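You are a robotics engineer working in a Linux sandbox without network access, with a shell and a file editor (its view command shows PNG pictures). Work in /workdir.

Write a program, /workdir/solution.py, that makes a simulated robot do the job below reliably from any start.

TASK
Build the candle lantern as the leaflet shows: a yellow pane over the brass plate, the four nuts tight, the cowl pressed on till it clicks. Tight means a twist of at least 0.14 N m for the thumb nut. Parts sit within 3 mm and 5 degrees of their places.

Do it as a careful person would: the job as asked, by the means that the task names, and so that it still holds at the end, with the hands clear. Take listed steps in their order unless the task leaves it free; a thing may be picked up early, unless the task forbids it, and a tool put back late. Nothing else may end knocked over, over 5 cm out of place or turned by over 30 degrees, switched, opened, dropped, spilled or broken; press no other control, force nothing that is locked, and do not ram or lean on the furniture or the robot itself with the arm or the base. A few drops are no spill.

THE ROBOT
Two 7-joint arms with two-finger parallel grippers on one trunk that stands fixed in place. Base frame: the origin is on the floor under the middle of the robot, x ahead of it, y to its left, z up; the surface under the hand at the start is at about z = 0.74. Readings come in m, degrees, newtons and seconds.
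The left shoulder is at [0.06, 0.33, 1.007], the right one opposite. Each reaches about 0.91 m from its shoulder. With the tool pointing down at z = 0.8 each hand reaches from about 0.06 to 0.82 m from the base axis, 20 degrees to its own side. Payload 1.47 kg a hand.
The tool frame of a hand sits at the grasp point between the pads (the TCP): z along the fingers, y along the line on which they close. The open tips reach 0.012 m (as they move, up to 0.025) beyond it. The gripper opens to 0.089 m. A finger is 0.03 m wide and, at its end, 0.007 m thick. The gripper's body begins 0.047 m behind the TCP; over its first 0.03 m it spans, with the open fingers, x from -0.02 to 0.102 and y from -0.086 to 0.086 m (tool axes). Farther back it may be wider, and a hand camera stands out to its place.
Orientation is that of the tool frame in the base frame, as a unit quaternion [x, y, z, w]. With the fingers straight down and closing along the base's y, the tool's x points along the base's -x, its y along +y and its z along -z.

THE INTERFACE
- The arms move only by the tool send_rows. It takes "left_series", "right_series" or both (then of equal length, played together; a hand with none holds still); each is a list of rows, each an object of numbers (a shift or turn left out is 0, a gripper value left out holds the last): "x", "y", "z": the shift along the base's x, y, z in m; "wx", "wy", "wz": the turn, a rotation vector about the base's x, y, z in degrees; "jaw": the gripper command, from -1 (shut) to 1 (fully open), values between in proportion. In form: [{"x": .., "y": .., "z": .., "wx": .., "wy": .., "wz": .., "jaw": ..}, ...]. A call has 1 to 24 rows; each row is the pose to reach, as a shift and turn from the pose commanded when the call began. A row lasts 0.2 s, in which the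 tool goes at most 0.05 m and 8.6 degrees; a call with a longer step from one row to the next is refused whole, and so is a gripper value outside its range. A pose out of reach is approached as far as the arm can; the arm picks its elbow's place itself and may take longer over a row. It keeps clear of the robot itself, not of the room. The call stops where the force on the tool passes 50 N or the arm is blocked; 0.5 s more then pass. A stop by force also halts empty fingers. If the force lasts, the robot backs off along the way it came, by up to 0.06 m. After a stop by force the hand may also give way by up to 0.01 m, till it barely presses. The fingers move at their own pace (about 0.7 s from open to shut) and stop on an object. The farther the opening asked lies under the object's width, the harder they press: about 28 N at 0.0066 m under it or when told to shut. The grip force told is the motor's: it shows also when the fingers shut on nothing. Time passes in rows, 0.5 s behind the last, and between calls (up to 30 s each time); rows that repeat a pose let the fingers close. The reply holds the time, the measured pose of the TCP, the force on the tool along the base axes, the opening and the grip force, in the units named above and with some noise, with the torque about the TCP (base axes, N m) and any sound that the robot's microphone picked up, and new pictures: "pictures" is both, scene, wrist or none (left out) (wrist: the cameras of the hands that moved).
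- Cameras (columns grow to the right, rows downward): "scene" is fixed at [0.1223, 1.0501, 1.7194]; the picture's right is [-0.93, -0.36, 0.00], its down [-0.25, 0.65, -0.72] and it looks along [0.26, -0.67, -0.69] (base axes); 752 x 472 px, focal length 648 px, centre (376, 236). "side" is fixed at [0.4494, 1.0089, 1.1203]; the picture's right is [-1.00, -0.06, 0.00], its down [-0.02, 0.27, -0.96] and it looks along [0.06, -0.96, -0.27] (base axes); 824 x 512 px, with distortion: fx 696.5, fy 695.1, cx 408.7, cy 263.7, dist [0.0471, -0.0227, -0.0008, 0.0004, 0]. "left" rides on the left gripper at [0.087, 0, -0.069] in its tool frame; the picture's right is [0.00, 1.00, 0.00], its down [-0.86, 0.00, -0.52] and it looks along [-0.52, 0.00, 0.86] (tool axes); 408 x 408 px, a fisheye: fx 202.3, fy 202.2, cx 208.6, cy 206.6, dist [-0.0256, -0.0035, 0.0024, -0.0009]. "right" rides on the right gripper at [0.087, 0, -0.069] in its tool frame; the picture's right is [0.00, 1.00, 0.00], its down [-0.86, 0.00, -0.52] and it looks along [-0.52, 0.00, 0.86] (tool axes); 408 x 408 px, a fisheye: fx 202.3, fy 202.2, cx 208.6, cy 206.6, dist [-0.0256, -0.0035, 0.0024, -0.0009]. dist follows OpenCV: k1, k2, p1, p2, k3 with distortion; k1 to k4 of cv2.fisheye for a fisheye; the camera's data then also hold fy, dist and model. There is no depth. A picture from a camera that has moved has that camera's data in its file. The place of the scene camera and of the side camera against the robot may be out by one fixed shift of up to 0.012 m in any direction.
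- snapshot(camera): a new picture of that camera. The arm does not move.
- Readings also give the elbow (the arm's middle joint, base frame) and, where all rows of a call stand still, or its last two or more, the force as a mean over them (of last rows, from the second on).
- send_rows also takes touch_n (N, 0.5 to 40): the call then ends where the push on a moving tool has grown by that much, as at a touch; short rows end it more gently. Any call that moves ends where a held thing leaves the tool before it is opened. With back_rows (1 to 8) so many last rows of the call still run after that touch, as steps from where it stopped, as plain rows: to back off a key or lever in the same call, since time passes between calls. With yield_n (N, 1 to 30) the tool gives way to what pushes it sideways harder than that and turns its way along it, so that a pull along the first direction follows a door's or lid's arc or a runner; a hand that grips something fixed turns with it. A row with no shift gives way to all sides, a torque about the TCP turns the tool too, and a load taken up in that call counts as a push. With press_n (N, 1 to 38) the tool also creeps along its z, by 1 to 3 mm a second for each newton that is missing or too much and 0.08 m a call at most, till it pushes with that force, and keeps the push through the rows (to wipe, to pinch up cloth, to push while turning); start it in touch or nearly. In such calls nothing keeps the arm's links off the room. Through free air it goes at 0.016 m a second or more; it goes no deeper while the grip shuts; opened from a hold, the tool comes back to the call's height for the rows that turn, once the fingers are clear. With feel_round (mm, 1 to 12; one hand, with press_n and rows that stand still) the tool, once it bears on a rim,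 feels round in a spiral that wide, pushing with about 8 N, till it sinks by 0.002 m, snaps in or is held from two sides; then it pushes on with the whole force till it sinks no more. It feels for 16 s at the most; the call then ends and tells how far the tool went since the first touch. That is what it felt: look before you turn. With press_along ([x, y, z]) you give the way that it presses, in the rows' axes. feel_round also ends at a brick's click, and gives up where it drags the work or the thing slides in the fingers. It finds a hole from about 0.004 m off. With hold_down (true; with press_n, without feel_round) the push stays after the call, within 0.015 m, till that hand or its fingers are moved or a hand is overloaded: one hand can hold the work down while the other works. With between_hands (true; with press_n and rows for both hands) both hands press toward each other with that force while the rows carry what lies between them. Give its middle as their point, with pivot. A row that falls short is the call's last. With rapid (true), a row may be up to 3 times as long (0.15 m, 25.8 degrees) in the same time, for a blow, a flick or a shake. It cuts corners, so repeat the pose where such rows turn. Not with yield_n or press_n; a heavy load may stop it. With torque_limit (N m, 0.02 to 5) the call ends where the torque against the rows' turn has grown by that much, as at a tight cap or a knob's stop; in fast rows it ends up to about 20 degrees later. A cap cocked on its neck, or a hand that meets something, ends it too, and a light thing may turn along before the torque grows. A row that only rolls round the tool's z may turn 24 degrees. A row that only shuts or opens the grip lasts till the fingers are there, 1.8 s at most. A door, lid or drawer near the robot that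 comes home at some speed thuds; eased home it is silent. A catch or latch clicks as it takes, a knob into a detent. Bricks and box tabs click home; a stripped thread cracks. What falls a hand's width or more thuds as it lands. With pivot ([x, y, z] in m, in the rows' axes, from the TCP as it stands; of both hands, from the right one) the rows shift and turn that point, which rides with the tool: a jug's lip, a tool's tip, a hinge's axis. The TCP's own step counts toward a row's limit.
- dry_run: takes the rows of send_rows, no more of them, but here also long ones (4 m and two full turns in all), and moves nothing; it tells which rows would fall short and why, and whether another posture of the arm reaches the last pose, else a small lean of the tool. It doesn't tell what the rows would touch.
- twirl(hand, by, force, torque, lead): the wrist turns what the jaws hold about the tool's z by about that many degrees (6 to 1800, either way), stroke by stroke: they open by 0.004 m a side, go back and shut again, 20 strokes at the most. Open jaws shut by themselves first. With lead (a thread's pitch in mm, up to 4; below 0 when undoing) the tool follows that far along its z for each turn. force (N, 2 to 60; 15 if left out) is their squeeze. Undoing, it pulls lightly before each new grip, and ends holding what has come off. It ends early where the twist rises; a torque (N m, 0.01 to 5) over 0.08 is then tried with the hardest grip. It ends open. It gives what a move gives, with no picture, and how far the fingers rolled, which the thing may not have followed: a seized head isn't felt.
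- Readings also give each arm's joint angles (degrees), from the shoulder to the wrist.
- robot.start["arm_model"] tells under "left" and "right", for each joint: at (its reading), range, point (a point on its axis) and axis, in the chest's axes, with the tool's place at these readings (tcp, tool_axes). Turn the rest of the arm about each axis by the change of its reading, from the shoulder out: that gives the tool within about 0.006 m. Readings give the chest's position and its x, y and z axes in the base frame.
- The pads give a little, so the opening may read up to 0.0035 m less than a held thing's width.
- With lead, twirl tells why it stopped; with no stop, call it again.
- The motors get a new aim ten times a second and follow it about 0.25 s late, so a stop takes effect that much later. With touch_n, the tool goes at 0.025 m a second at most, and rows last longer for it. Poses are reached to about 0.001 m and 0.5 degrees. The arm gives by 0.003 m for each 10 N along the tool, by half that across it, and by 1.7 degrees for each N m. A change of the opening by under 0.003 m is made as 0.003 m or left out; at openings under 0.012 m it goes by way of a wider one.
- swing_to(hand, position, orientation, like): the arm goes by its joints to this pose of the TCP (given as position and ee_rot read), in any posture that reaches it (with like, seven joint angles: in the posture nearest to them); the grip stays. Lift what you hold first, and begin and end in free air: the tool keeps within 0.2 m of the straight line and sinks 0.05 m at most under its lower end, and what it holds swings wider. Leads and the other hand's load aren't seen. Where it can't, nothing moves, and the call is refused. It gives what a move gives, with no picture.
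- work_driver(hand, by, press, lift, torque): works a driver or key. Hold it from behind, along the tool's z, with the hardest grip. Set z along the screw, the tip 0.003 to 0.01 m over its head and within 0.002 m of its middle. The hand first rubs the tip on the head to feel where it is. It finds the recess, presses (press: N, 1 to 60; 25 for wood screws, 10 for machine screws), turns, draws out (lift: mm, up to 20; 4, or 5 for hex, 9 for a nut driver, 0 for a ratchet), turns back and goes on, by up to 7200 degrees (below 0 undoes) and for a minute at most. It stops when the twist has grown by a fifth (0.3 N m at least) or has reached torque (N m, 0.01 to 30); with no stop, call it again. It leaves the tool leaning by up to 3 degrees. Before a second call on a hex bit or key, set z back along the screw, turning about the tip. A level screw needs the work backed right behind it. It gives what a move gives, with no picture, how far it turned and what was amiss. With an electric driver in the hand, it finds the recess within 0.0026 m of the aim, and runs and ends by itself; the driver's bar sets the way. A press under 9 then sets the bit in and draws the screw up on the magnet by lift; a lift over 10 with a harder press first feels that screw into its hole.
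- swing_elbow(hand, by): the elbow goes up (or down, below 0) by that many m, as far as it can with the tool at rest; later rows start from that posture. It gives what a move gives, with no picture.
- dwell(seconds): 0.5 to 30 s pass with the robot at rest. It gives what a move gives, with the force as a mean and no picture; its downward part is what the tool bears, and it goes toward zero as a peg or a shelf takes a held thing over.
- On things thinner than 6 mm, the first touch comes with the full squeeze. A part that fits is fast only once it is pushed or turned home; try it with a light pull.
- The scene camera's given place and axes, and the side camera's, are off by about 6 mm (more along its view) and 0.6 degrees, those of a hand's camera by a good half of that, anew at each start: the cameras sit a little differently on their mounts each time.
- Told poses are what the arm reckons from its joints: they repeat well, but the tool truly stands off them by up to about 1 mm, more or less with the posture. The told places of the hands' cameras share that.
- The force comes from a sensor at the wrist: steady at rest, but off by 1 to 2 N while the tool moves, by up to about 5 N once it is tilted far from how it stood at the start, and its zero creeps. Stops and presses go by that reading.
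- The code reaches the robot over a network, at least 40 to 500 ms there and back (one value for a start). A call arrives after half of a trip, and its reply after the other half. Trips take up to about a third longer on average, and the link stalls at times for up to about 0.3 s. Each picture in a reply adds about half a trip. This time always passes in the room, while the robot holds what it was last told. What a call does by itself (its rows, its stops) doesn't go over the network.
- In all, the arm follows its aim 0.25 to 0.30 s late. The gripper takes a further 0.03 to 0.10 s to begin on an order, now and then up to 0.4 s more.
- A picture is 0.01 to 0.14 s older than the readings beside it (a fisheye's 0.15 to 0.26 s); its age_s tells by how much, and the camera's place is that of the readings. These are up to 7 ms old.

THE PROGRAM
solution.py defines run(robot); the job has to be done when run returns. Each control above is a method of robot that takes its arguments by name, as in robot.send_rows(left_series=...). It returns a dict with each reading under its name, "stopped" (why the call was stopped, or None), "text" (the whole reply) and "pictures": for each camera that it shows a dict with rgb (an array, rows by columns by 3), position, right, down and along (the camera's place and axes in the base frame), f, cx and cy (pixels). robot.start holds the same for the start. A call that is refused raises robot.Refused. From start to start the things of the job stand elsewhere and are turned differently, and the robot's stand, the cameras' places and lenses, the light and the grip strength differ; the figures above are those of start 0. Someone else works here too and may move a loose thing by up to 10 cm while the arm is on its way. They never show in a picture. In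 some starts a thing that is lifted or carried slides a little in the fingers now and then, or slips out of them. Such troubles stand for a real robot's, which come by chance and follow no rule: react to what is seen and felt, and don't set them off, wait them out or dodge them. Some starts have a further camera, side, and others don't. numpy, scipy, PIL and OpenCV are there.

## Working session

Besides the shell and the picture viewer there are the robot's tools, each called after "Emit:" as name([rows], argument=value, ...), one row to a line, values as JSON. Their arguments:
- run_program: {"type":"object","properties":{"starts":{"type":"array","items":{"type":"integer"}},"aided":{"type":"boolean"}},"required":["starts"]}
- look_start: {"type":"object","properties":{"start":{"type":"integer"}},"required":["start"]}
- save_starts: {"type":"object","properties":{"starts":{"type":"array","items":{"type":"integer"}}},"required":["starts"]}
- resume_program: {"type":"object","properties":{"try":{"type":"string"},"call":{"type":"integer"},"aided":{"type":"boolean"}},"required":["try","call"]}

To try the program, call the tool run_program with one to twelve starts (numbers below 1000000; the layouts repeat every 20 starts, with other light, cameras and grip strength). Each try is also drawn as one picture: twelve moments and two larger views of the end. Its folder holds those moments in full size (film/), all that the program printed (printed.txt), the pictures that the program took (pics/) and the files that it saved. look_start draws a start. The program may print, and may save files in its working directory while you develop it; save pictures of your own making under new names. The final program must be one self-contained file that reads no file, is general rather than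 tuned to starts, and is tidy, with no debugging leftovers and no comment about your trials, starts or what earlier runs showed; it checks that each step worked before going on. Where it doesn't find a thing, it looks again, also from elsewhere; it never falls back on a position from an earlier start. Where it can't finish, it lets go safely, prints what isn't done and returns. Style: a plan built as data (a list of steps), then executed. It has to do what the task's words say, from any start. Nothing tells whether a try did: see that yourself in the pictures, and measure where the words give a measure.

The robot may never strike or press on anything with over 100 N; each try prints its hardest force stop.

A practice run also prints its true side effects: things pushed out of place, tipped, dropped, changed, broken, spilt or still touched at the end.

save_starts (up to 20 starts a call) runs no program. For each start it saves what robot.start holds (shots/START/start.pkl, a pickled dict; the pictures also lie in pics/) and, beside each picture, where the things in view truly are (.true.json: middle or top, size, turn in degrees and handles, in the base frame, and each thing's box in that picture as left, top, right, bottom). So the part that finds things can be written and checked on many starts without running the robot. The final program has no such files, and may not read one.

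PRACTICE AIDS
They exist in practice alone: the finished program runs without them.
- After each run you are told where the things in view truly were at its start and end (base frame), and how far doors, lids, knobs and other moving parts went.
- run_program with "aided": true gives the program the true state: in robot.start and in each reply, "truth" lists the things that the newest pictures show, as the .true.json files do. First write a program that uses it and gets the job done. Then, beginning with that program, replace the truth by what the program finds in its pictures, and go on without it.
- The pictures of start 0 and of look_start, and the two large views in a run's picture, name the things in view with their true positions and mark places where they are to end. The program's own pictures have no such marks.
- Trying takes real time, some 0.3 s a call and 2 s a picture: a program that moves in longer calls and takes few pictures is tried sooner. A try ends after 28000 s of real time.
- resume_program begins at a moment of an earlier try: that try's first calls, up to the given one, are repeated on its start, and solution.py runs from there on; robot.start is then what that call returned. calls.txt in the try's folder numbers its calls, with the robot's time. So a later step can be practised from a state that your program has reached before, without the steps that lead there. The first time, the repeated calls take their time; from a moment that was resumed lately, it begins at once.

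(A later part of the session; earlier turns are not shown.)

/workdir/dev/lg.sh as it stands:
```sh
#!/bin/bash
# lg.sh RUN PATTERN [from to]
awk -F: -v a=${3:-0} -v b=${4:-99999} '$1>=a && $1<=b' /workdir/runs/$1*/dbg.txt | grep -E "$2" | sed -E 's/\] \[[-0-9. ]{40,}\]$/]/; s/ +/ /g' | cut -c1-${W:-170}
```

```bash
cd /workdir && cat src/a_geometry.py src/b_shapes.py src/c_parts.py
```

```text
import functools
import itertools
import math
from dataclasses import dataclass, field

import cv2
import numpy as np
from scipy import ndimage
from scipy.spatial.transform import Rotation

# ---------------------------------------------------------------------------
# Poses: 4 x 4 matrices, lengths in metres, angles in degrees
# ---------------------------------------------------------------------------

MM = 0.001
UP = np.array([0.0, 0.0, 1.0])
FLIP = np.diag([-1.0, 1.0, -1.0, 1.0])


def pose(x=0.0, y=0.0, z=0.0, yaw=0.0):
    c, s = math.cos(math.radians(yaw)), math.sin(math.radians(yaw))
    return np.array([[c, -s, 0, x], [s, c, 0, y], [0, 0, 1, z], [0, 0, 0, 1.0]])


def downward(x, y, z, yaw):
    """A tool pose with the fingers straight down; at yaw 0 the camera is on the robot's side."""
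    return pose(x, y, z, yaw) @ FLIP


def compose(rotation, position):
    matrix = np.eye(4)
    matrix[:3, :3], matrix[:3, 3] = rotation, position
    return matrix


def turn(vector):
    """The pose that only turns, by a rotation vector in degrees."""
    return compose(Rotation.from_rotvec(vector, degrees=True).as_matrix(), 0.0)


def inverse(matrix):
    return np.linalg.inv(matrix)


def apply(matrix, points):
    return np.asarray(points) @ matrix[:3, :3].T + matrix[:3, 3]


def shifted(matrix, x=0.0, y=0.0, z=0.0):
    return pose(x, y, z) @ matrix


def at_height(matrix, z):
    return shifted(matrix, z=z - matrix[2, 3])


def yaw_of(matrix):
    return math.degrees(math.atan2(-matrix[0, 1], matrix[1, 1]))


def tilt_of(matrix):
    return math.degrees(math.acos(min(1.0, max(-1.0, matrix[2, 2]))))


def wrap(angle, period=360.0):
    return (angle + period / 2) % period - period / 2


def difference(goal, start):
    """Shift and rotation vector (degrees), in base axes, that lead from start to goal."""
    rotation = Rotation.from_matrix(goal[:3, :3] @ start[:3, :3].T)
    return goal[:3, 3] - start[:3, 3], rotation.as_rotvec(degrees=True)


def nudged(matrix, step):
    """The pose after a step (shift, rotation vector in radians) along its own axes."""
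    return matrix @ compose(Rotation.from_rotvec(step[3:]).as_matrix(), step[:3])


def offset_from(reference, matrix):
    """The inverse of nudged."""
    local = inverse(reference) @ matrix
    return np.r_[local[:3, 3], Rotation.from_matrix(local[:3, :3]).as_rotvec()]


def unit(vectors):
    return vectors / np.maximum(np.linalg.norm(vectors, axis=-1, keepdims=True), 1e-12)


def apart(a, b):
    """The distance between two poses, seen from above."""
    return float(np.linalg.norm(a[:2, 3] - b[:2, 3]))


# ---------------------------------------------------------------------------
# Shapes: convex solids (for hiding and clearance) and the edges that a camera sees
# ---------------------------------------------------------------------------

TABLE, WOOD, BRASS, TIN, WAX, COPPER, BLACK, YELLOW, TEAL, HOLE, PALE, THREAD, GREY, PAPER, ROBOT = range(15)


def rectangle(half_x, half_y, x=0.0, y=0.0):
    return np.array([[x + half_x, y + half_y], [x - half_x, y + half_y],
                     [x - half_x, y - half_y], [x + half_x, y - half_y]])


def polygon(radius, x=0.0, y=0.0, sides=20):
    angles = np.arange(sides) * 2 * np.pi / sides
    return np.c_[x + radius * np.cos(angles), y + radius * np.sin(angles)]


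class Shape:
    """A rigid thing in its own frame, whose origin is the middle of its foot."""

    def __init__(self):
        self.solids, self.lines, self.rings, self.drums = [], [], [], []

    def solid(self, material, low, z0, z1, high=None, smooth=False):
        """A convex solid between the outline low at z0 and the outline high at z1."""
        a = np.c_[low, np.full(len(low), z0)]
        b = np.c_[low if high is None else high, np.full(len(low), z1)]
        sides = unit(np.cross(np.roll(a, -1, 0) - a, b - a))
        normals = np.vstack([UP, -UP, sides])
        offsets = np.r_[z1, -z0, (sides * a).sum(1)]
        faces = np.round((normals + 1) * 2) @ [1, 5, 25]
        if smooth:
            faces[2:] = 125
        corners = np.vstack([a, b])
        middle = corners.mean(0)
        radius = np.linalg.norm(corners - middle, axis=1).max()
        self.solids.append((material, normals, offsets, faces, middle, radius, corners))
        return self

    def outline(self, points, z):
        loop = np.c_[points, np.full(len(points), z)]
        self.lines += list(zip(loop, np.roll(loop, -1, 0)))
        return self

    def cage(self, low, z0, z1, high=None):
        high = low if high is None else high
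        self.lines += [(np.r_[a, z0], np.r_[b, z1]) for a, b in zip(low, high)]
        return self.outline(low, z0).outline(high, z1)

    def block(self, material, low, z0, z1, high=None):
        return self.solid(material, low, z0, z1, high).cage(low, z0, z1, high)

    def ring(self, radius, z, x=0.0, y=0.0):
        self.rings.append((x, y, z, radius))
        return self

    def drum(self, material, radius, z0, z1, x=0.0, y=0.0, rims=True):
        self.solid(material, polygon(radius, x, y, 24 if radius > 5 * MM else 10), z0, z1, smooth=True)
        self.drums.append((x, y, z0, z1, radius))
        return self.ring(radius, z0, x, y).ring(radius, z1, x, y) if rims else self

    def add(self, other, place):
        """Take in another shape, which stands upright at place."""
        rotation, shift = place[:3, :3], place[:3, 3]
        for material, normals, offsets, faces, middle, radius, corners in other.solids:
            normals = normals @ rotation.T
            self.solids.append((material, normals, offsets + normals @ shift, faces,
                                apply(place, middle), radius, apply(place, corners)))
        self.lines += [(apply(place, a), apply(place, b)) for a, b in other.lines]
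        self.rings += [(*apply(place, ring[:3]), ring[3]) for ring in other.rings]
        self.drums += [(*apply(place, (x, y, z0)), z1 + shift[2], radius) for x, y, z0, z1, radius in other.drums]
        return self

    def distance(self, points):
        """Roughly how far points are outside the shape."""
        return np.min([(points @ normals.T - offsets).max(1) for _, normals, offsets, *_ in self.solids], 0)

    def corners(self):
        return np.vstack([solid[6] for solid in self.solids])

    def edge_points(self, eye, step):
        """Points along all edges for a camera at eye, their directions, and the edge that each is on."""
        lines = list(self.lines)
        for x, y, z0, z1, radius in self.drums:
            distance = math.hypot(eye[0] - x, eye[1] - y)
            if distance > 1.2 * radius:
                for sign in (1, -1):
                    angle = math.atan2(eye[1] - y, eye[0] - x) + sign * math.acos(radius / distance)
                    foot = [x + radius * math.cos(angle), y + radius * math.sin(angle)]
                    lines.append((np.r_[foot, z0], np.r_[foot, z1]))
        points, directions = [], []
        for a, b in lines:
            count = max(1, round(math.dist(a, b) / step))
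            points.append(a + np.outer((np.arange(count) + 0.5) / count, b - a))
            directions.append(np.tile(unit(b - a), (count, 1)))
        for x, y, z, radius in self.rings:
            count = 6 * max(2, round(radius / step))
            for spokes in np.split(np.c_[polygon(1.0, sides=count), np.zeros(count)], 6):
                points.append([x, y, z] + radius * spokes)
                directions.append(np.cross(UP, spokes))
        labels = np.repeat(np.arange(len(points)), [len(edge) for edge in points])
        return np.vstack(points), np.vstack(directions), labels


def cast(scene, eye, rays):
    """Distance, material and face of what each ray meets first; scene lists (shape, pose)."""
    depth = np.full(len(rays), np.inf)
    material = np.full(len(rays), TABLE)
    face = np.zeros(len(rays))
    for shape, place in scene:
        origin, local = apply(inverse(place), eye), rays @ place[:3, :3]
        for kind, normals, offsets, faces, middle, radius, _ in shape.solids:
            to_middle = middle - origin
            along = local @ to_middle
            near = np.flatnonzero((to_middle @ to_middle - along ** 2 < radius ** 2) & (along > -radius))
            if not len(near):
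                continue
            slope = local[near] @ normals.T
            slope[np.abs(slope) < 1e-9] = 1e-9
            reach = (offsets - normals @ origin) / slope
            entries = np.where(slope < 0, reach, -np.inf)
            entry = entries.max(1)
            hit = (entry < np.where(slope > 0, reach, np.inf).min(1)) & (entry > 0) & (entry < depth[near])
            index = near[hit]
            depth[index], material[index], face[index] = entry[hit], kind, faces[entries[hit].argmax(1)]
    return depth, material, face



# ---------------------------------------------------------------------------
# The kit and the gripper
# ---------------------------------------------------------------------------

TABLE_HEIGHT = 0.74
HALF, PLATE_TOP, ROD, ROD_TOP = 62 * MM, 16 * MM, 46 * MM, 123 * MM
POST_LENGTH, PANE_HEIGHT, FRAME_THICKNESS = 90 * MM, 86 * MM, 10 * MM
CORNERS = [(ROD, ROD), (-ROD, ROD), (-ROD, -ROD), (ROD, -ROD)]
FILM = 0.05 * MM


def square(half, x=0.0, y=0.0):
    return rectangle(half, half, x, y)


def base_shape():
    shape = Shape().block(WOOD, square(HALF), 0, PLATE_TOP)
    for x, y in CORNERS:
        shape.drum(BRASS, 2.05 * MM, PLATE_TOP, 111 * MM, x, y, rims=False)
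        shape.drum(THREAD, 2.45 * MM, 111 * MM, ROD_TOP - MM, x, y)
    return shape


def post_shape():
    """The grooves are in the faces towards +x and +y."""
    h, w, d = 10 * MM, 2.22 * MM, 6 * MM
    shape = Shape()
    for x0, x1, y0, y1 in [(-h, d, -h, d), (d, h, -h, -w), (d, h, w, h), (-h, -w, d, h), (w, d, d, h)]:
        shape.solid(WOOD, rectangle((x1 - x0) / 2, (y1 - y0) / 2, (x0 + x1) / 2, (y0 + y1) / 2), 0, POST_LENGTH)
    section = [(h, h), (w, h), (w, d), (-w, d), (-w, h), (-h, h), (-h, -h), (h, -h), (h, -w), (d, -w), (d, w), (h, w)]
    shape.cage(np.array(section), 0, POST_LENGTH)
    return shape.solid(HOLE, polygon(3.1 * MM), -FILM, POST_LENGTH + FILM).ring(3.1 * MM, POST_LENGTH)


def pane_shape(colour):
    chamfer = 3 * MM
    wide, narrow = rectangle(39.4 * MM, 1.4 * MM), rectangle(39.4 * MM - chamfer, 1.4 * MM)
    shape = Shape().block(colour, narrow, 0, chamfer, wide).block(colour, wide, PANE_HEIGHT - chamfer, PANE_HEIGHT, narrow)
    shape.lines += [(np.r_[corner, chamfer], np.r_[corner, PANE_HEIGHT - chamfer]) for corner in wide]
    return shape.solid(colour, wide, chamfer, PANE_HEIGHT - chamfer)


def frame_shape():
    window, shape = 32 * MM, Shape()
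    for middle in ((HALF + window) / 2, -(HALF + window) / 2):
        shape.solid(WOOD, rectangle((HALF - window) / 2, HALF, middle, 0), 0, FRAME_THICKNESS)
        shape.solid(WOOD, rectangle(window, (HALF - window) / 2, 0, middle), 0, FRAME_THICKNESS)
    for x, y in CORNERS:
        hole = square(3.35 * MM, x, y)
        shape.solid(HOLE, hole, 0, FRAME_THICKNESS + FILM).outline(hole, FRAME_THICKNESS)
    return shape.cage(square(HALF), 0, FRAME_THICKNESS).cage(square(window), 0, FRAME_THICKNESS)


def nut_shape():
    shape = Shape().drum(BRASS, 7 * MM, 0, 4 * MM).drum(BRASS, 11 * MM, 4 * MM, 14 * MM)
    return shape.solid(HOLE, polygon(2.5 * MM), -FILM, 14 * MM + FILM).ring(2.5 * MM, 14 * MM)


def hood_shape():
    shape = Shape().block(COPPER, square(30.5 * MM), 0, 6 * MM).block(COPPER, square(35 * MM), 6 * MM, 8.3 * MM)
    shape.block(COPPER, square(35 * MM), 8.3 * MM, 30 * MM, square(13 * MM))
    return shape.drum(COPPER, 11.8 * MM, 30 * MM, 49.3 * MM)


def cowl_shape():
    shape = Shape().drum(BLACK, 15 * MM, 0, 8.3 * MM).drum(BLACK, 17.7 * MM, 8.3 * MM, 18 * MM)
    return shape.solid(BLACK, polygon(17.7 * MM), 18 * MM, 24 * MM, polygon(3 * MM), smooth=True)


def dish_shape():
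    shape = Shape().drum(TIN, 23 * MM, 0.7 * MM, 16 * MM)
    return shape.solid(GREY, polygon(20 * MM, sides=32), 3 * MM, 16 * MM + FILM).ring(20 * MM, 16 * MM)


def candle_shape():
    return Shape().drum(WAX, 18.6 * MM, 2.4 * MM, 44.5 * MM)


def tip_reach(gap):
    """How far the fingertips stand beyond the TCP at this opening."""
    return float(np.interp(gap, [0, 0.022, 0.036, 0.049, 0.067, 0.078, 0.089],
                           [0.0247, 0.0253, 0.0246, 0.023, 0.0194, 0.0163, 0.0125]))


@functools.lru_cache(64)
def gripper_shape(gap):
    """The fingers with their links, the body and the camera, in the tool frame."""
    tip = tip_reach(gap)
    shape = Shape()
    for side in (1, -1):
        def slab(half_x, inner, outer):
            return rectangle(half_x, (outer - inner) / 2, 0, side * ((gap + inner + outer) / 2))

        shape.solid(ROBOT, slab(0.016, 0.0, 0.0075), tip - 0.04, tip)
        shape.solid(ROBOT, slab(0.016, 0.003, 0.012), tip - 0.05, tip - 0.009)
        shape.solid(ROBOT, slab(0.02, 0.004, 0.052 - 0.12 * gap), -0.08, -0.035)
        shape.solid(ROBOT, slab(0.02, 0.004, 0.05), -0.04, tip - 0.038, slab(0.018, 0.004, 0.02))
    shape.solid(ROBOT, rectangle(0.04, 0.05), -0.075, -0.045, rectangle(0.022, 0.05))
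    shape.solid(ROBOT, rectangle(0.04, 0.05), -0.25, -0.075)
    shape.solid(ROBOT, rectangle(0.02, 0.018, 0.086), -0.25, -0.05)
    return shape.solid(ROBOT, rectangle(0.075, 0.03), -0.25, -0.09)


def leaflet_shape():
    """The leaflet and the room behind it; its lower edge runs along y, and it leans back towards +x."""
    return Shape().block(PAPER, rectangle(0.12, 0.205, 0.12), 0, 0.26, rectangle(0.05, 0.205, 0.19))


@dataclass(eq=False)
class Kind:
    """A sort of part: how it is recognised, and how it is gripped from above."""
    name: str
    shape: Shape
    colour: int
    level: float            # the height at which its section tells it best
    period: float           # the turn about the upright after which it is the same again; 0 if it is round
    count: int = 1
    width: float = 0.0      # between the pads
    tips: float = 0.0       # the fingertips' height above its foot
    headings: tuple = tuple(range(0, 360, 15))
    offsets: tuple = (0.0,)
    stand: float = 0.0      # the height of its foot in its rack

    def __post_init__(self):
        self.height = self.shape.corners()[:, 2].max()

    def grips(self, lean=0.0):
        """Poses of the tool in the part's frame."""
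        tips = self.tips + 0.015 * abs(math.sin(math.radians(lean)))
        return [pose(yaw=heading) @ downward(0, offset, tips, 0) @ turn([0, lean, 0]) @ pose(z=-tip_reach(self.width))
                for heading in self.headings for offset in self.offsets]


SIDES = (0, 90, 180, 270)
DIAGONAL = ROD * math.sqrt(2)
BASE = Kind("base", base_shape(), WOOD, 10 * MM, 90, 1, 4.5 * MM, 85 * MM, (45, 135, 225, 315), (DIAGONAL, -DIAGONAL))
DISH = Kind("dish", dish_shape(), GREY, 13 * MM, 0, 1, 46 * MM, 6 * MM)
CANDLE = Kind("candle", candle_shape(), WAX, 30 * MM, 0, 1, 38 * MM, 17 * MM)
POST = Kind("post", post_shape(), WOOD, 70 * MM, 360, 4, 20 * MM, 52 * MM, SIDES, stand=10 * MM)
YELLOW_PANE = Kind("yellow pane", pane_shape(YELLOW), YELLOW, 72 * MM, 180, 2, 3 * MM, 50 * MM, (0, 180), stand=8 * MM)
TEAL_PANE = Kind("teal pane", pane_shape(TEAL), TEAL, 72 * MM, 180, 2, 3 * MM, 50 * MM, (0, 180), stand=8 * MM)
FRAME = Kind("frame", frame_shape(), WOOD, 7 * MM, 90, 1, 30 * MM, 1.5 * MM, SIDES, (47 * MM, -47 * MM))
NUT = Kind("nut", nut_shape(), BRASS, 10 * MM, 0, 4, 22 * MM, 3.5 * MM)
HOOD = Kind("hood", hood_shape(), COPPER, 8 * MM, 90, 1, 24 * MM, 33 * MM)
COWL = Kind("cowl", cowl_shape(), BLACK, 13 * MM, 0, 1, 36 * MM, 5 * MM)
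LEAFLET = Kind("leaflet", leaflet_shape(), PAPER, 3 * MM, 180)
POST_RACK = Kind("post rack", Shape().block(PALE, rectangle(102 * MM, 18.5 * MM), 0, 10 * MM), PALE, 0, 180)
PANE_RACK = Kind("pane rack", Shape().block(PALE, rectangle(44.5 * MM, 68 * MM), 0, 20 * MM), PALE, 0, 180)
PANES, RACKS = (YELLOW_PANE, TEAL_PANE), (POST_RACK, PANE_RACK)
```

```bash
cd /workdir && cat src/d_vision.py src/e_finder.py
```

```text
# ---------------------------------------------------------------------------
# Pictures of the hand cameras, and fitting shapes to their edges
# ---------------------------------------------------------------------------

COLOURS = np.array([[205, 165, 115], [100, 68, 50], [165, 125, 30], [205, 200, 190], [185, 45, 40],
                    [190, 100, 55], [50, 52, 55], [200, 150, 22], [45, 115, 120], [35, 22, 12],
                    [185, 160, 110], [205, 175, 70], [150, 146, 140], [225, 222, 215], [40, 38, 36]], float)
TONES = {   # the ranges of hue, saturation and brightness that a material shows
    TABLE: ((27, 38), (0.28, 0.56), (0.42, 1.1)), WOOD: ((10, 28.5), (0.18, 0.85), (0.1, 0.6)),
    BRASS: ((35.5, 66), (0.5, 1.1), (0.35, 2)), YELLOW: ((33, 50), (0.56, 1.1), (0.35, 2)),
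    COPPER: ((14, 27), (0.58, 1.1), (0.46, 2)), WAX: ((-15, 13), (0.48, 1.1), (0.25, 2)),
    TEAL: ((55, 200), (0.09, 1.1), (0.2, 0.8)), GREY: ((-90, 270), (-1, 0.27), (0.33, 2)),
    BLACK: ((-90, 270), (-1, 0.36), (-1, 0.36)), PAPER: ((-90, 270), (-1, 0.2), (0.55, 2))}
TONE_BLUR = (3.0, 0.06, 0.06)
TABLE_AREA = ((0.2, -0.52), (0.82, 0.62))
FIELD_OF_VIEW = 63.0
POINT_NOISE, EDGE_NOISE = 0.35, 0.2     # pixels: of each point, and shared by the points of one edge


class Unknown:
    """A pose to be estimated, with what is known about it beforehand."""

    def __init__(self, value, shift, angle):
        self.value = value.copy()
        self.expect(shift, angle)

    def expect(self, shift, angle, axes=np.eye(4)):
        """Take the present value as the prior, with spreads (m, degrees) along axes given in its own frame."""
        spread = np.r_[np.broadcast_to(shift, 3), np.radians(np.broadcast_to(angle, 3))]
        axes = np.kron(np.eye(2), axes[:3, :3])
        self.prior, self.weight = self.value.copy(), axes @ np.diag(spread ** -2.0) @ axes.T


class Body(Unknown):
    """A shape that rests in the base frame or, if held, in the tool frame."""

    def __init__(self, shape, value, shift, angle, held=False):
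        super().__init__(value, shift, angle)
        self.shape, self.held = shape, held
        self.support, self.count = 0.0, 0

    def place(self, view):
        return view.tool @ view.slack.value @ self.value if self.held else self.value


class View:
    """One picture of a hand camera, with the tool's pose and the camera's mount on it."""

    def __init__(self, picture, tool, mount, gap, load=()):
        self.rgb = np.array(picture["rgb"], np.float32)
        self.tool, self.mount, self.gap, self.load, self.tones = tool, mount, gap, list(load), {}
        self.slack = Unknown(np.eye(4), 0.4 * MM, 0.08)
        self.focal = np.array([picture["f"], picture.get("fy", picture["f"])])
        self.centre = np.array([picture["cx"], picture["cy"]])
        self.angles = np.linspace(0, 1.6, 3201)
        self.radii = self.angles * (1 + sum(k * self.angles ** (2 * i + 2) for i, k in enumerate(picture["dist"])))
        self.rgb *= self.balance()

    def balance(self):
        """The gain for each colour that gives the table its usual colour."""
        pixels = np.mgrid[8:self.rgb.shape[1]:6, 8:self.rgb.shape[0]:6].reshape(2, -1).T
        rays = self.rays(pixels)
        spots = self.eye + rays * ((TABLE_HEIGHT - self.eye[2]) / np.minimum(rays[:, 2], -1e-3))[:, None]
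        red, green, blue = (self.rgb[pixels[:, 1], pixels[:, 0]] + 1.0).T
        wood = (self.inside(pixels) & np.all((spots[:, :2] > TABLE_AREA[0]) & (spots[:, :2] < TABLE_AREA[1]), 1)
                & (abs(green / red - 0.8) < 0.11) & (abs(blue / red - 0.54) < 0.2) & (red > 90))
        if wood.sum() < 30:
            return 1.0
        wood &= red >= np.median(red[wood])
        return COLOURS[TABLE] / np.median(np.c_[red, green, blue][wood], 0)

    @property
    def camera(self):
        return self.tool @ self.slack.value @ self.mount.value

    @property
    def eye(self):
        return self.camera[:3, 3]

    def project(self, points):
        local = apply(inverse(self.camera), points)
        sideways = np.maximum(np.hypot(local[..., 0], local[..., 1]), 1e-9)
        radius = np.interp(np.arctan2(sideways, local[..., 2]), self.angles, self.radii)
        return self.centre + self.focal * local[..., :2] * (radius / sideways)[..., None]

    def rays(self, pixels):
        flat = (pixels - self.centre) / self.focal
        radius = np.maximum(np.linalg.norm(flat, axis=-1, keepdims=True), 1e-9)
        angle = np.interp(radius, self.radii, self.angles)
        return np.concatenate([flat / radius * np.sin(angle), np.cos(angle)], -1) @ self.camera[:3, :3].T

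    def inside(self, pixels, margin=5):
        size = np.array(self.rgb.shape[1::-1])
        limit = np.interp(math.radians(FIELD_OF_VIEW), self.angles, self.radii)
        return (np.all((pixels > margin) & (pixels < size - 1 - margin), -1)
                & (np.linalg.norm((pixels - self.centre) / self.focal, axis=-1) < limit))

    def colours(self, pixels, image=None, order=cv2.INTER_CUBIC):
        """The picture's values at pixels, an array of rows by columns by 2."""
        image = self.rgb if image is None else image
        return cv2.remap(image, np.ascontiguousarray(pixels, np.float32), None, order)

    def tone(self, material):
        """A picture of how well each pixel's colour suits the material, from 0 to 1."""
        if material not in self.tones:
            hsv = cv2.cvtColor(np.maximum(self.rgb, 1.0) / 255, cv2.COLOR_RGB2HSV)
            hsv[..., 0] = wrap(hsv[..., 0] - 90) + 90
            low, high = np.transpose(TONES[material])
            self.tones[material] = np.clip(0.5 + np.minimum(hsv - low, high - hsv) / TONE_BLUR, 0, 1).min(2).astype(np.float32)
        return self.tones[material]

    def clear(self):
        """A picture that is 1 where the camera looks past the gripper and its load."""
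        height, width = self.rgb.shape[:2]
        pixels = np.mgrid[1.5:width:4, 1.5:height:4].T
        depth = cast([self.gripper(), *self.load], self.eye, self.rays(pixels.reshape(-1, 2)))[0]
        free = self.inside(pixels) & np.isinf(depth).reshape(pixels.shape[:2])
        return cv2.resize(free.astype(np.float32), (width, height))

    def gripper(self):
        return gripper_shape(self.gap), self.tool @ self.slack.value


class Edges:
    """The edge points of one body that one view shows, with the step in colour expected there."""

    def __init__(self, view, body, scene):
        self.view, self.body = view, body
        place, eye = body.place(view), view.eye
        step = 2.0 * math.dist(eye, apply(place, body.shape.corners().mean(0))) / view.focal[0]
        self.points, self.directions, labels = body.shape.edge_points(apply(inverse(place), eye), step)
        world, pixels, normals = self.locate()
        distance = np.linalg.norm(world - eye, axis=1)
        seen = view.inside(pixels) & (cast(scene, eye, (world - eye) / distance[:, None])[0] > distance - 1.2 * MM)
        probes = pixels[seen, None] + np.array([-2.2, -0.5, 0.5, 2.2])[:, None] * normals[seen, None]
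        _, material, face = cast(scene, eye, view.rays(probes.reshape(-1, 2)))
        material, face = material.reshape(-1, 4), (face + 200 * material).reshape(-1, 4)
        plain = (material[:, 0] == material[:, 1]) & (material[:, 2] == material[:, 3])
        border = material[:, 1] != material[:, 2]
        crease = (face[:, 0] == face[:, 1]) & (face[:, 2] == face[:, 3]) & (face[:, 1] != face[:, 2])
        keep = plain & (border | crease) & (material != ROBOT).all(1)
        self.points, self.directions = self.points[seen][keep], self.directions[seen][keep]
        self.border = border[keep]
        labels = labels[seen][keep]
        self.weight = 1.0 / (POINT_NOISE ** 2 + EDGE_NOISE ** 2 * np.bincount(labels)[labels])
        self.materials = material[keep, 1:3]

    def locate(self):
        place = self.body.place(self.view)
        world = apply(place, self.points)
        pixels = self.view.project(world)
        along = unit(self.view.project(world + 1e-4 * self.directions @ place[:3, :3].T) - pixels)
        return world, pixels, np.c_[-along[:, 1], along[:, 0]]

    def strengths(self, pixels, normals, offsets):
        """How much the picture looks like the expected edge at these offsets (px) across it."""
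        line = pixels[:, None] + offsets[:, None] * normals[:, None]
        rise = self.view.colours(line + 0.6 * normals[:, None]) - self.view.colours(line - 0.6 * normals[:, None])
        size = np.linalg.norm(rise, axis=2)
        before, after = (np.where((material == TABLE)[:, None, None], self.view.colours(line + side * normals[:, None]),
                                  COLOURS[material][:, None]) for material, side in zip(self.materials.T, (-2.0, 2.0)))
        agreeing = (rise * unit(after - before)).sum(2)
        return np.where(self.border[:, None], 0.7 * np.maximum(agreeing, 0.0) + 0.3 * size, size)

    def measure(self, reach):
        """Look up to reach pixels across each edge point for the edge in the picture."""
        _, pixels, self.normals = self.locate()
        offsets = np.arange(-reach - 0.5, reach + 0.51, 0.5)
        strength = self.strengths(pixels, self.normals, offsets)
        inner = strength[:, 1:-1]
        peaks = (inner >= strength[:, :-2]) & (inner > strength[:, 2:])
        rating = peaks * inner * np.exp(-0.5 * (offsets[1:-1] / reach) ** 2)
        best, rows = rating.argmax(1) + 1, np.arange(len(pixels))
        before, peak, after = (strength[rows, best + i] for i in (-1, 0, 1))
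        fine = np.clip(0.5 * (after - before) / np.maximum(2 * peak - before - after, 1e-6), -0.5, 0.5)
        self.found = pixels + (offsets[best] + 0.5 * fine)[:, None] * self.normals
        clarity = np.clip((peak - 5.0) / 25.0, 0.0, 1.0) * (rating.max(1) > 0)
        self.trust = clarity * np.where(self.border, 1.0, 0.3)

    def linearise(self):
        """The misfits (px), and how they change with a step of the body, the tool and the mount."""
        view = self.view
        world = apply(self.body.place(view), self.points)
        pixels = view.project(world)
        misfit = ((self.found - pixels) * self.normals).sum(1)
        slope = np.stack([((view.project(world + 1e-5 * axis) - pixels) * self.normals).sum(1) * 1e5
                          for axis in np.eye(3)], 1)

        def through(frame):
            local = slope @ frame[:3, :3]
            return np.c_[local, np.cross(apply(inverse(frame), world), local)]

        terms = [(self.body, through(self.body.place(view))), (view.mount, -through(view.camera))]
        if not self.body.held:
            terms.append((view.slack, -through(view.tool @ view.slack.value)))
        return misfit, terms


def edges_of(view, bodies, others=()):
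    scene = [(body.shape, body.place(view)) for body in bodies] + list(others) + [view.gripper()]
    return [edges for edges in (Edges(view, body, scene) for body in bodies) if len(edges.points)]


def likeness(view, body, others):
    """The body's edges that the picture shows just where they would be, less those that it does not."""
    edges = Edges(view, body, [(body.shape, body.place(view)), view.gripper(), *others])
    if not len(edges.points):
        return 0.0
    _, pixels, normals = edges.locate()
    strength = edges.strengths(pixels, normals, np.array([-0.7, 0.0, 0.7])).max(1)
    return float(edges.weight @ (np.clip((strength - 3.0) / 20.0, 0.0, 1.0) - 0.4)) * EDGE_NOISE ** 2


def fit(sights, extra=(), others=(), reaches=(4.0, 2.5, 1.5, 1.0)):
    """Move the bodies of sights, a list of (view, bodies), and the extra unknowns to fit the pictures.

    Returns the covariance of each unknown. Each body is told which share of its edges was found.
    """
    bodies = list(dict.fromkeys(body for _, seen in sights for body in seen))
    unknowns = bodies + list(extra)
    slot = {unknown: slice(6 * i, 6 * i + 6) for i, unknown in enumerate(unknowns)}
    for reach in reaches:
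        groups = [edges for view, seen in sights for edges in edges_of(view, seen, others)]
        for edges in groups:
            edges.measure(reach)
        for scale in (0.7 * reach, 0.45 * reach, 0.35 * reach):
            matrix, pull = np.zeros((6 * len(unknowns),) * 2), np.zeros(6 * len(unknowns))
            for unknown, where in slot.items():
                matrix[where, where] = unknown.weight
                pull[where] = -unknown.weight @ offset_from(unknown.prior, unknown.value)
            for edges in groups:
                misfit, terms = edges.linearise()
                weight = edges.weight * edges.trust / (1 + (misfit / scale) ** 2)
                terms = [(slot[unknown], jacobian) for unknown, jacobian in terms if unknown in slot]
                for where, jacobian in terms:
                    pull[where] += jacobian.T @ (weight * misfit)
                    for where_too, jacobian_too in terms:
                        matrix[where, where_too] += jacobian.T @ (weight[:, None] * jacobian_too)
            step = np.linalg.solve(matrix, pull)
            for unknown, where in slot.items():
                unknown.value = nudged(unknown.value, step[where])
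    for body in bodies:
        found = [((np.abs(edges.linearise()[0]) < 0.8) & (edges.trust > 0.15))[edges.border]
                 for edges in groups if edges.body is body]
        found = np.concatenate(found + [np.zeros(0)])
        body.count, body.support = len(found), float(found.sum() / max(len(found), 1))
    covariance = np.linalg.inv(matrix)
    return {unknown: covariance[where, where] for unknown, where in slot.items()}



# ---------------------------------------------------------------------------
# Finding parts anywhere on the table
# ---------------------------------------------------------------------------

CELL = 2.5 * MM
SEARCH_AREA, LEAFLET_AREA = ((0.14, -0.58), (0.92, 0.68)), ((0.45, -0.5), (1.0, 0.65))
LEVEL = (0.1, 0.1)
LIKELY, SURE = 0.2, 0.55     # agreement of a fitted part with the pictures


class Part(Body):
    def __init__(self, kind, value):
        super().__init__(kind.shape, value, MM, 1.0)
        self.kind, self.rating = kind, 0.0
        self.grasp = None       # its pose in the tool frame as it was picked up
        self.seat = None        # its pose in the base's frame, once it is on the lantern
        self.fast = False       # screwed tight or clicked home
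        self.cloud = kind.shape.edge_points(np.zeros(3), 4 * MM)[0]

    def rest(self, shift, yaw, sink=0.2 * MM):
        """Expect it where it is thought to rest, within these spreads."""
        self.expect((shift, shift, sink), (*LEVEL, yaw if self.kind.period else 0.01), inverse(self.value))

    @property
    def top(self):
        return apply(self.value, self.shape.corners())[:, 2].max()

    @property
    def middle(self):
        return apply(self.value, (0, 0, self.kind.level))

    def overlaps(self, parts):
        gaps = (a.shape.distance(apply(inverse(a.value) @ b.value, b.cloud))
                for other in parts if other.kind not in RACKS for a, b in ((self, other), (other, self)))
        return any(gap.min() < -2 * MM or np.mean(gap < 6 * MM) > 0.35 for gap in gaps)


def scene_of(parts):
    return [(part.shape, part.value) for part in parts]


def evidence(views, material, area, level):
    """A grid over the area, and how sure the views are that at this level a cell lies in a thing of this material."""
    (x0, y0), (x1, y1) = area
    cells = np.moveaxis(np.mgrid[x0:x1:CELL, y0:y1:CELL], 0, -1)
    points, total, weights = np.dstack([cells, np.full(cells.shape[:2], level)]), 0.0, 1e-3
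    for view in views:
        pixels = view.project(points)
        weight = view.colours(pixels, view.clear, cv2.INTER_LINEAR) * (0.3 / np.linalg.norm(points - view.eye, axis=-1)) ** 2
        total += weight * view.colours(pixels, view.tone(material) - 2.0 * view.tone(TABLE), cv2.INTER_LINEAR)
        weights += weight
    return cells, np.clip(total / (weights + 0.05), 0.0, 1.0).astype(np.float32)


def find_leaflet(views):
    """The leaflet, by the near edge of the largest white patch; as a list that is empty if there is none."""
    cells, layer = evidence(views, PAPER, LEAFLET_AREA, TABLE_HEIGHT + LEAFLET.level)
    white = layer > 0.25
    labels = ndimage.label(ndimage.binary_dilation(white, iterations=3))[0] * white
    patch = cells[labels == 1 + np.bincount(labels.ravel(), minlength=2)[1:].argmax()]
    if len(patch) * CELL ** 2 < 0.005:
        return []
    edges = []
    for yaw in range(-40, 41):
        back, along = (patch @ pose(yaw=yaw)[:2, :2]).T
        along = along[back < back.min() + 0.03]
        edges.append((np.sum(back < back.min() + 0.01), pose(yaw=yaw) @ pose(back.min(), (along.min() + along.max()) / 2, TABLE_HEIGHT)))
    return [Part(LEAFLET, max(edges, key=lambda edge: edge[0])[1])]


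def stencil(shape, place, level):
    """Weights that favour the shape's section at a level, and count against its surroundings."""
    radius = math.ceil(np.hypot(*apply(place, shape.corners())[:, :2].T).max() / CELL) + 5
    cells = np.mgrid[-radius:radius + 1, -radius:radius + 1].reshape(2, -1).T * CELL
    inner = shape.distance(apply(inverse(place), np.c_[cells, np.full(len(cells), level)])).reshape(2 * radius + 1, -1) < MM
    rim = ndimage.binary_dilation(inner, iterations=4) & ~ndimage.binary_dilation(inner)
    return (inner / inner.sum() - rim / rim.sum()).astype(np.float32)


def candidates(views, kind, attitude, area):
    """Scores and poses, the best first, for a part of this kind that rests as attitude says."""
    level = apply(attitude, (0, 0, kind.level))[2]
    cells, layer = evidence(views, kind.colour, area, level)
    period = 360 if 1 < tilt_of(attitude) < 179 else 90 if kind is POST else kind.period or 1
    yaws = np.arange(-period / 2, period / 2, min(6.0, 0.3 / np.abs(kind.shape.corners()[:, :2]).max()))
    best, best_yaw = np.zeros_like(layer), np.zeros_like(layer)
    for yaw in yaws:
        score = cv2.filter2D(layer, -1, stencil(kind.shape, pose(yaw=yaw) @ attitude, level), borderType=cv2.BORDER_CONSTANT)
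        best, best_yaw = np.maximum(best, score), np.where(score > best, yaw, best_yaw)
    found = []
    while best.max() > 0.12 and len(found) < 40:
        cell = np.unravel_index(best.argmax(), best.shape)
        found.append((float(best[cell]), pose(*cells[cell], 0, best_yaw[cell]) @ attitude))
        best[np.linalg.norm(cells - cells[cell], axis=-1) < 16 * MM] = 0
    return found


def pixels_over(view, points, counts=(30, 30)):
    """A grid of pixels, so many columns and rows, over the picture of points."""
    lines = [np.linspace(values.min(), values.max(), count) for values, count in zip(view.project(points).T, counts)]
    return np.stack(np.meshgrid(*lines), -1).reshape(-1, 2)


def tones_on(view, part, others, pixels):
    """How well those of pixels that should show the part's colour do so."""
    rays = view.rays(pixels)
    depth, material, _ = cast([(part.shape, part.place(view))], view.eye, rays)
    seen = view.inside(pixels) & (material == part.kind.colour) & (depth < cast([view.gripper(), *others], view.eye, rays)[0])
    return view.colours(pixels[None], view.tone(part.kind.colour), cv2.INTER_LINEAR)[0, seen]


def cover(views, part, others):
    """The share of the pixels where the part should be that have its colour."""
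    tones = [tones_on(view, part, others, pixels_over(view, apply(part.place(view), part.shape.corners()))) for view in views]
    return float(np.concatenate([np.zeros(1), *tones]).mean())


def best_views(views, part, count=4):
    """The nearest of the views that show the part's place."""
    showing = [view for view in views if view.colours(view.project(part.middle)[None, None], view.clear)[0, 0] > 0.5]
    return sorted(showing, key=lambda view: math.dist(view.eye, part.middle))[:count]


def polish(views, part, others, spread=5 * MM):
    """Fit a roughly placed part to the pictures; returns how well it agrees with them, from 0 to 1."""
    views, start, results = best_views(views, part), part.value, []
    starts = [start]
    if part.kind is POST and tilt_of(start) < 1:    # it may stand in its rack or beside it
        starts = [at_height(start @ pose(yaw=yaw), TABLE_HEIGHT + z) for yaw in (0, 30, -30) for z in (POST.stand, 0.0)]
    for part.value in starts:
        part.rest(spread, 15)
        fit([(view, [part]) for view in views], (), others, (6.0, 4.0, 2.5, 1.5))
        results.append((part.support, part.value))
    part.support, part.value = max(results, key=lambda result: result[0])
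    return part.support * cover(views, part, others)


def recognise(views, kind, known, count, attitudes, area=SEARCH_AREA):
    """Up to count parts of this kind that the views show, apart from the known ones."""
    others, found, doubtful = scene_of(known), [], []
    places = [candidate for attitude in attitudes for candidate in candidates(views, kind, attitude, area)]
    for score, place in sorted(places, key=lambda candidate: -candidate[0]):
        part = Part(kind, place)
        if len(found) < count and len(doubtful) < 8 and not part.overlaps(known + found):
            part.rating = polish(views, part, others) * min(1.0, score / 0.5)
            (found if part.rating > SURE and not part.overlaps(known + found) else doubtful).append(part)
    for part in sorted(doubtful, key=lambda part: -part.rating):
        if len(found) < count and part.rating > LIKELY and not part.overlaps(known + found):
            found.append(part)
    dbg("recognise", kind.name, *[f"{p.rating:.2f}{'' if p in found else 'x'}" for p in dict.fromkeys(found + doubtful)])
    return found


def marks(views, part, others, patch, normal):
    """How far the middle of a patch stands out from its two flanks, on the sides towards +x, +y, -x and -y.

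    The patch has rows of three points on the +x side. Also returns how well each side was seen.
    """
    contrasts, weights = np.zeros((2, 4, len(views)))
    for side, (index, view) in itertools.product(range(4), enumerate(views)):
        face = part.value @ pose(yaw=SIDES[side])
        points = apply(face, patch)
        pixels, rays = view.project(points), (points - view.eye).reshape(-1, 3)
        distance = np.linalg.norm(rays, axis=1)
        seen = cast([view.gripper(), *others], view.eye, unit(rays))[0] > distance
        seen = (seen.reshape(-1, 3) & view.inside(pixels)).all(1)
        facing = -unit(rays[1]) @ face[:3, :3] @ normal
        if facing > 0.15 and seen.any():
            light = np.log(view.colours(pixels)[seen].sum(2).clip(1))
            contrasts[side, index] = np.median(np.median(np.c_[light[:, 1:2] - light[:, ::2], np.zeros(len(light))], 1))
            weights[side, index] = seen.mean() * facing ** 2 * (0.3 / distance.mean()) ** 4
    return contrasts, weights


def groove_scores(views, post, others):
    """For each quarter turn of the post, how strongly the pictures show its grooves there."""
    flanks = (-5.5 * MM, 0, 5.5 * MM)
    patches = [([[(9.5 * MM, y, z * MM) for y in flanks] for z in range(20, 86, 8)], (1, 0, 0)),
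               ([[(7.5 * MM, y, POST_LENGTH) for y in flanks]], UP)]
    contrasts, weights = np.concatenate([marks(views, post, others, *patch) for patch in patches], 2)
    sides = ((np.minimum(np.abs(contrasts), 0.25) - 0.06) * weights).sum(1)
    return sides + np.roll(sides, -1)


def plate_scores(views, base, others):
    """For each side of the base, how strongly the pictures show the brass plate there (below 0: not there)."""
    patch = [[(HALF + MM, (y + flank) * MM, z * MM) for flank in (-32, 0, 32)] for y in (-10, 0, 10) for z in (6, 9)]
    contrasts, weights = marks(views, base, [*others, (base.shape, base.value)], patch, (1, 0, 0))
    return ((np.clip(contrasts, 0, 0.4) - 0.15) * weights).sum(1)
```

```bash
cd /workdir && W=260 dev/lg.sh 017_start50 "." 183 208 | grep -v settled; echo; W=200 dev/lg.sh 017_start53 "sight|held|error|lantern|lowered|shut" 683 745; echo;  W=200 dev/lg.sh 017_start44 "sight|held|error|lantern|lowered|shut|confirm" 796 843; cat dev/show.py dev/t22.py
```

```text
183: lantern [base [639.92 192.37 740.23] yaw 15.80 n [-0.02 -0.03] sup 0.88/352] 0.86
183: confirm [post [608.06 135.62 753.19] yaw 15.14 n [-0.11 -0.01] sup 0.94/16] 0.94 [-0.1 0.07 0.01 -0.05 -0.08 -0.67]
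183: KEEP 7
183: STEP post - - left 2.901
186: sight [post [421.53 386.39 750.33] yaw -74.44 n [-0.04 0.04] sup 0.92/143] 0.81 [-0.02 -0.68 0.09]
189: sight [post [421.84 386.63 750.59] yaw -74.00 n [ 0.01 -0.01] sup 0.96/312] 0.86 [0.31 0.25 0.26]
189: grooves [ 6.63 2.06 -2.61 1.96]
192: shut 0.02 [0.1 0.5 0.8]
192: LIFT post 376 [0.42 0.39 0.83]
197: held -2 [-0.46 0.47 -0.63] [post [-0.41 0.47 76.88] yaw 0.01 n [-0.03 0.06] sup 1.00/74]
197: lantern [base [639.76 193.25 740.07] yaw 16.26 n [-0.09 0.03] sup 0.72/278] 0.77
197: error [ 0.76 0.67 -139.88] [0.21 0.02 0.3 ]
200: held -2 [-0.47 0.44 -0.59] [post [-0.42 0.44 76.92] yaw 0.11 n [-0.08 0.04] sup 0.97/65]
200: lantern [base [639.62 193.06 739.98] yaw 16.29 n [-0.13 -0.02] sup 0.73/518] 0.81
200: error [ -0.96 -0.87 -115.86] [-0.19 -0.28 -0.06]
202: lowered, short 4.355 [0.4 0.2 0.8] [-0.05 0.02 0. ] True
203: felt ['the left tool went since the first touch: [-0.0018, 0.001, -0.0031]', 'stops so far: 5']
203: lowered, pocket 0.8554
208: lantern [base [638.93 191.49 740.6 ] yaw 16.49 n [-0.11 0.06] sup 0.80/195] 0.87
208: confirm [post [696.22 160.59 753.49] yaw 106.25 n [-0.11 0.16] sup 1.00/47] 0.93 [ 0.08 -0.19 -0.25 0.03 0.1 -0.24]
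208: KEEP 8
208: STEP yellow pane - - left 3.657

683: lantern [base [490.77 71.35 739.86] yaw 51.03 n [-0. 0.02] sup 0.86/91] 0.86
685: sight [hood [ 627.74 -246.85 740.18] yaw 29.06 n [-0.05 -0.01] sup 0.97/302] 0.88 [-0.06 1.5 -0.05]
688: sight [hood [ 627.61 -247.23 740.43] yaw 29.04 n [-0.04 -0.03] sup 0.96/650] 0.95 [-0.12 -0.37 0.25]
691: shut 0.0238 [-0.8 0.7 0. ]
693: DROP hood stopped in row 5 (right hand): the held thing left the tool; the commanded pose is now the measured one 0 [ 0.63 -0.25 0.96] ['stopped in row 5 (right hand): the held thing left the too
705: sight [hood [ 606. -253.53 740.41] yaw -43.58 n [-0.02 0.03] sup 0.96/272] 0.91 [-0.75 -0.37 -0.14]
708: sight [hood [ 606.04 -253.79 741.06] yaw -43.28 n [-0.03 0.01] sup 0.95/615] 0.95 [ 0.04 -0.26 0.65]
711: shut 0.0242 [-0.7 0.5 -0.2]
715: held 2 [0.18 0.75 0.38] [hood [ 0.3 0.75 58.32] yaw -134.85 n [0.14 0.01] sup 0.20/210]
715: lantern [base [489.7 71.77 740.01] yaw 51.21 n [ 0.01 -0.04] sup 0.46/136] 0.69
715: error [ -1.16 1.43 -50.08] [ 0.18 -0.19 0.83]
718: held 2 [ 0.02 0.58 -0.08] [hood [ 0.14 0.58 57.86] yaw -134.91 n [0.18 0. ] sup 0.18/210]
718: lantern [base [489.88 71.51 739.91] yaw 51.19 n [ 0.03 -0.04] sup 0.61/290] 0.74
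718: error [ 0.68 -0.45 -12.96] [ 0.21 -0.25 -0.5 ]
721: lowered, short 9.457 [-1. 0.5 0.2] [-0.03 -0.19 0. ] True
725: lowered, short 9.357 [-1.1 0.2 -0.1] [-0.02 -0.19 0.01] True
730: lowered, short 9.457 [-0.8 0.9 -0.2] [-0.1 -0.15 0. ] True
735: lowered, short 9.457 [-0.9 0.9 0.1] [-0.09 -0.17 0. ] True
741: lowered, short 9.157 [-1.2 0.8 0. ] [-0.12 -0.21 0. ] True
744: lowered, short 9.457 [-1.4 1.2 -0.3] [-0.15 -0.22 0. ] True

799: sight [hood [ 491.79 -136.51 740.55] yaw -41.03 n [-0.03 -0.02] sup 0.94/263] 0.94 [-0.27 -0.08 0.2 ]
802: sight [hood [ 491.68 -136.78 740.91] yaw -41.05 n [-0.04 -0.01] sup 0.96/576] 0.94 [-0.11 -0.27 0.36]
805: shut 0.0235 [-0.6 -0.2 0.6]
809: held -2 [-0.33 0.23 -0.26] [hood [-0.57 0.23 58.34] yaw -165.13 n [-0.17 0.04] sup 0.88/189]
809: lantern [base [615.56 87.65 740. ] yaw -39.91 n [-0.03 -0.09] sup 0.70/83] 0.81
809: error [ 0.15 -1.11 -50.51] [ 0.03 -0.16 -0.08]
812: held -2 [-0.62 0.09 -0.28] [hood [-0.86 0.09 58.31] yaw -165.00 n [-0.22 0.01] sup 0.78/247]
812: lantern [base [615.54 87.71 740.09] yaw -39.92 n [-0.04 -0.04] sup 0.61/183] 0.76
812: error [ 0.63 -0.06 -12.64] [ 0.01 -0.11 0.08]
817: lowered, short 4.443 [-1.1 0.2 -0.7] [ 0.01 -0.1 -0.04] True
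821: lowered, short 7.243 [-0.6 0. 0.5] [-0.07 -0.16 -0.03] True
828: lowered, short 5.943 [-1.4 0.6 0.2] [-0.04 -0.09 -0.05] True
833: lowered, short 5.343 [-0.8 0.8 0.5] [-0.03 -0.1 -0.06] True
839: lowered, short 0.1431 [-0.7 0.2 0.6] [-0.05 -0.14 -0.03] True
843: lantern [base [615.36 87.11 740.09] yaw -39.94 n [0.03 0.04] sup 0.68/84] 0.72
843: confirm [hood [615.54 87.23 846.38] yaw -39.87 n [0.03 0.04] sup 0.40/265] 0.76 [ 0.07 0.11 -0.21 0. 0. 0.08]
exec(open('/workdir/dev/eng.py').read())
L=load(sys.argv[1]); box=eval(sys.argv[2]); ids=[int(a) for a in sys.argv[3:]]
ids=[next(j for j in range(i,-1,-1) if isinstance(L[j][2],dict) and L[j][2]['pictures']) for i in ids]
sheet([raw(L,i,box,420) for i in ids],min(3,len(ids)))
exec(open('/workdir/dev/eng.py').read())
def builder(run,k):
    S=states(run)[k]; b=Builder.__new__(Builder); b.parts=[]
    for n,v,seat in S['parts']: p=Part(KINDS[n],v); p.seat=seat; b.parts.append(p)
    b.base=next(p for p in b.parts if p.kind is BASE); return b,{h:Unknown(m[0],4*MM,0.4) for h,m in zip(('left','right'),S['hands'])}
if __name__=='__main__':
  ims=[]
  for run,k,i in (('014_start43',3,133),('014_start43',2,85),('014_start40',2,100)):
    L=load(run); b,M=builder(run,k); v=logview(L,i,M); dbg=show
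    b.parts=[p for p in b.parts if p.seat is not None]
    p=Part(POST,np.eye(4)); p.held=True; p.grasp=inverse(POST.grips()[0]); dbg=lambda *a:None; b.sight_held(v,p); dbg=show
    b.move_lantern(pose(*b.base.value[:2,3],0.74,yaw_of(b.base.value))); b.sight_lantern([v]); show(offset_from(np.eye(4),v.slack.value)*S6)
    im=draw(v,b.lantern()+[p],k=6,crop=False); c=(v.project(b.base.middle+[0,0,0.04])*6).astype(int)
    ims.append(cv2.resize(im[max(c[1]-480,0):c[1]+480,max(c[0]-480,0):c[0]+480],(640,640)))
  sheet(ims[:2],2)
```

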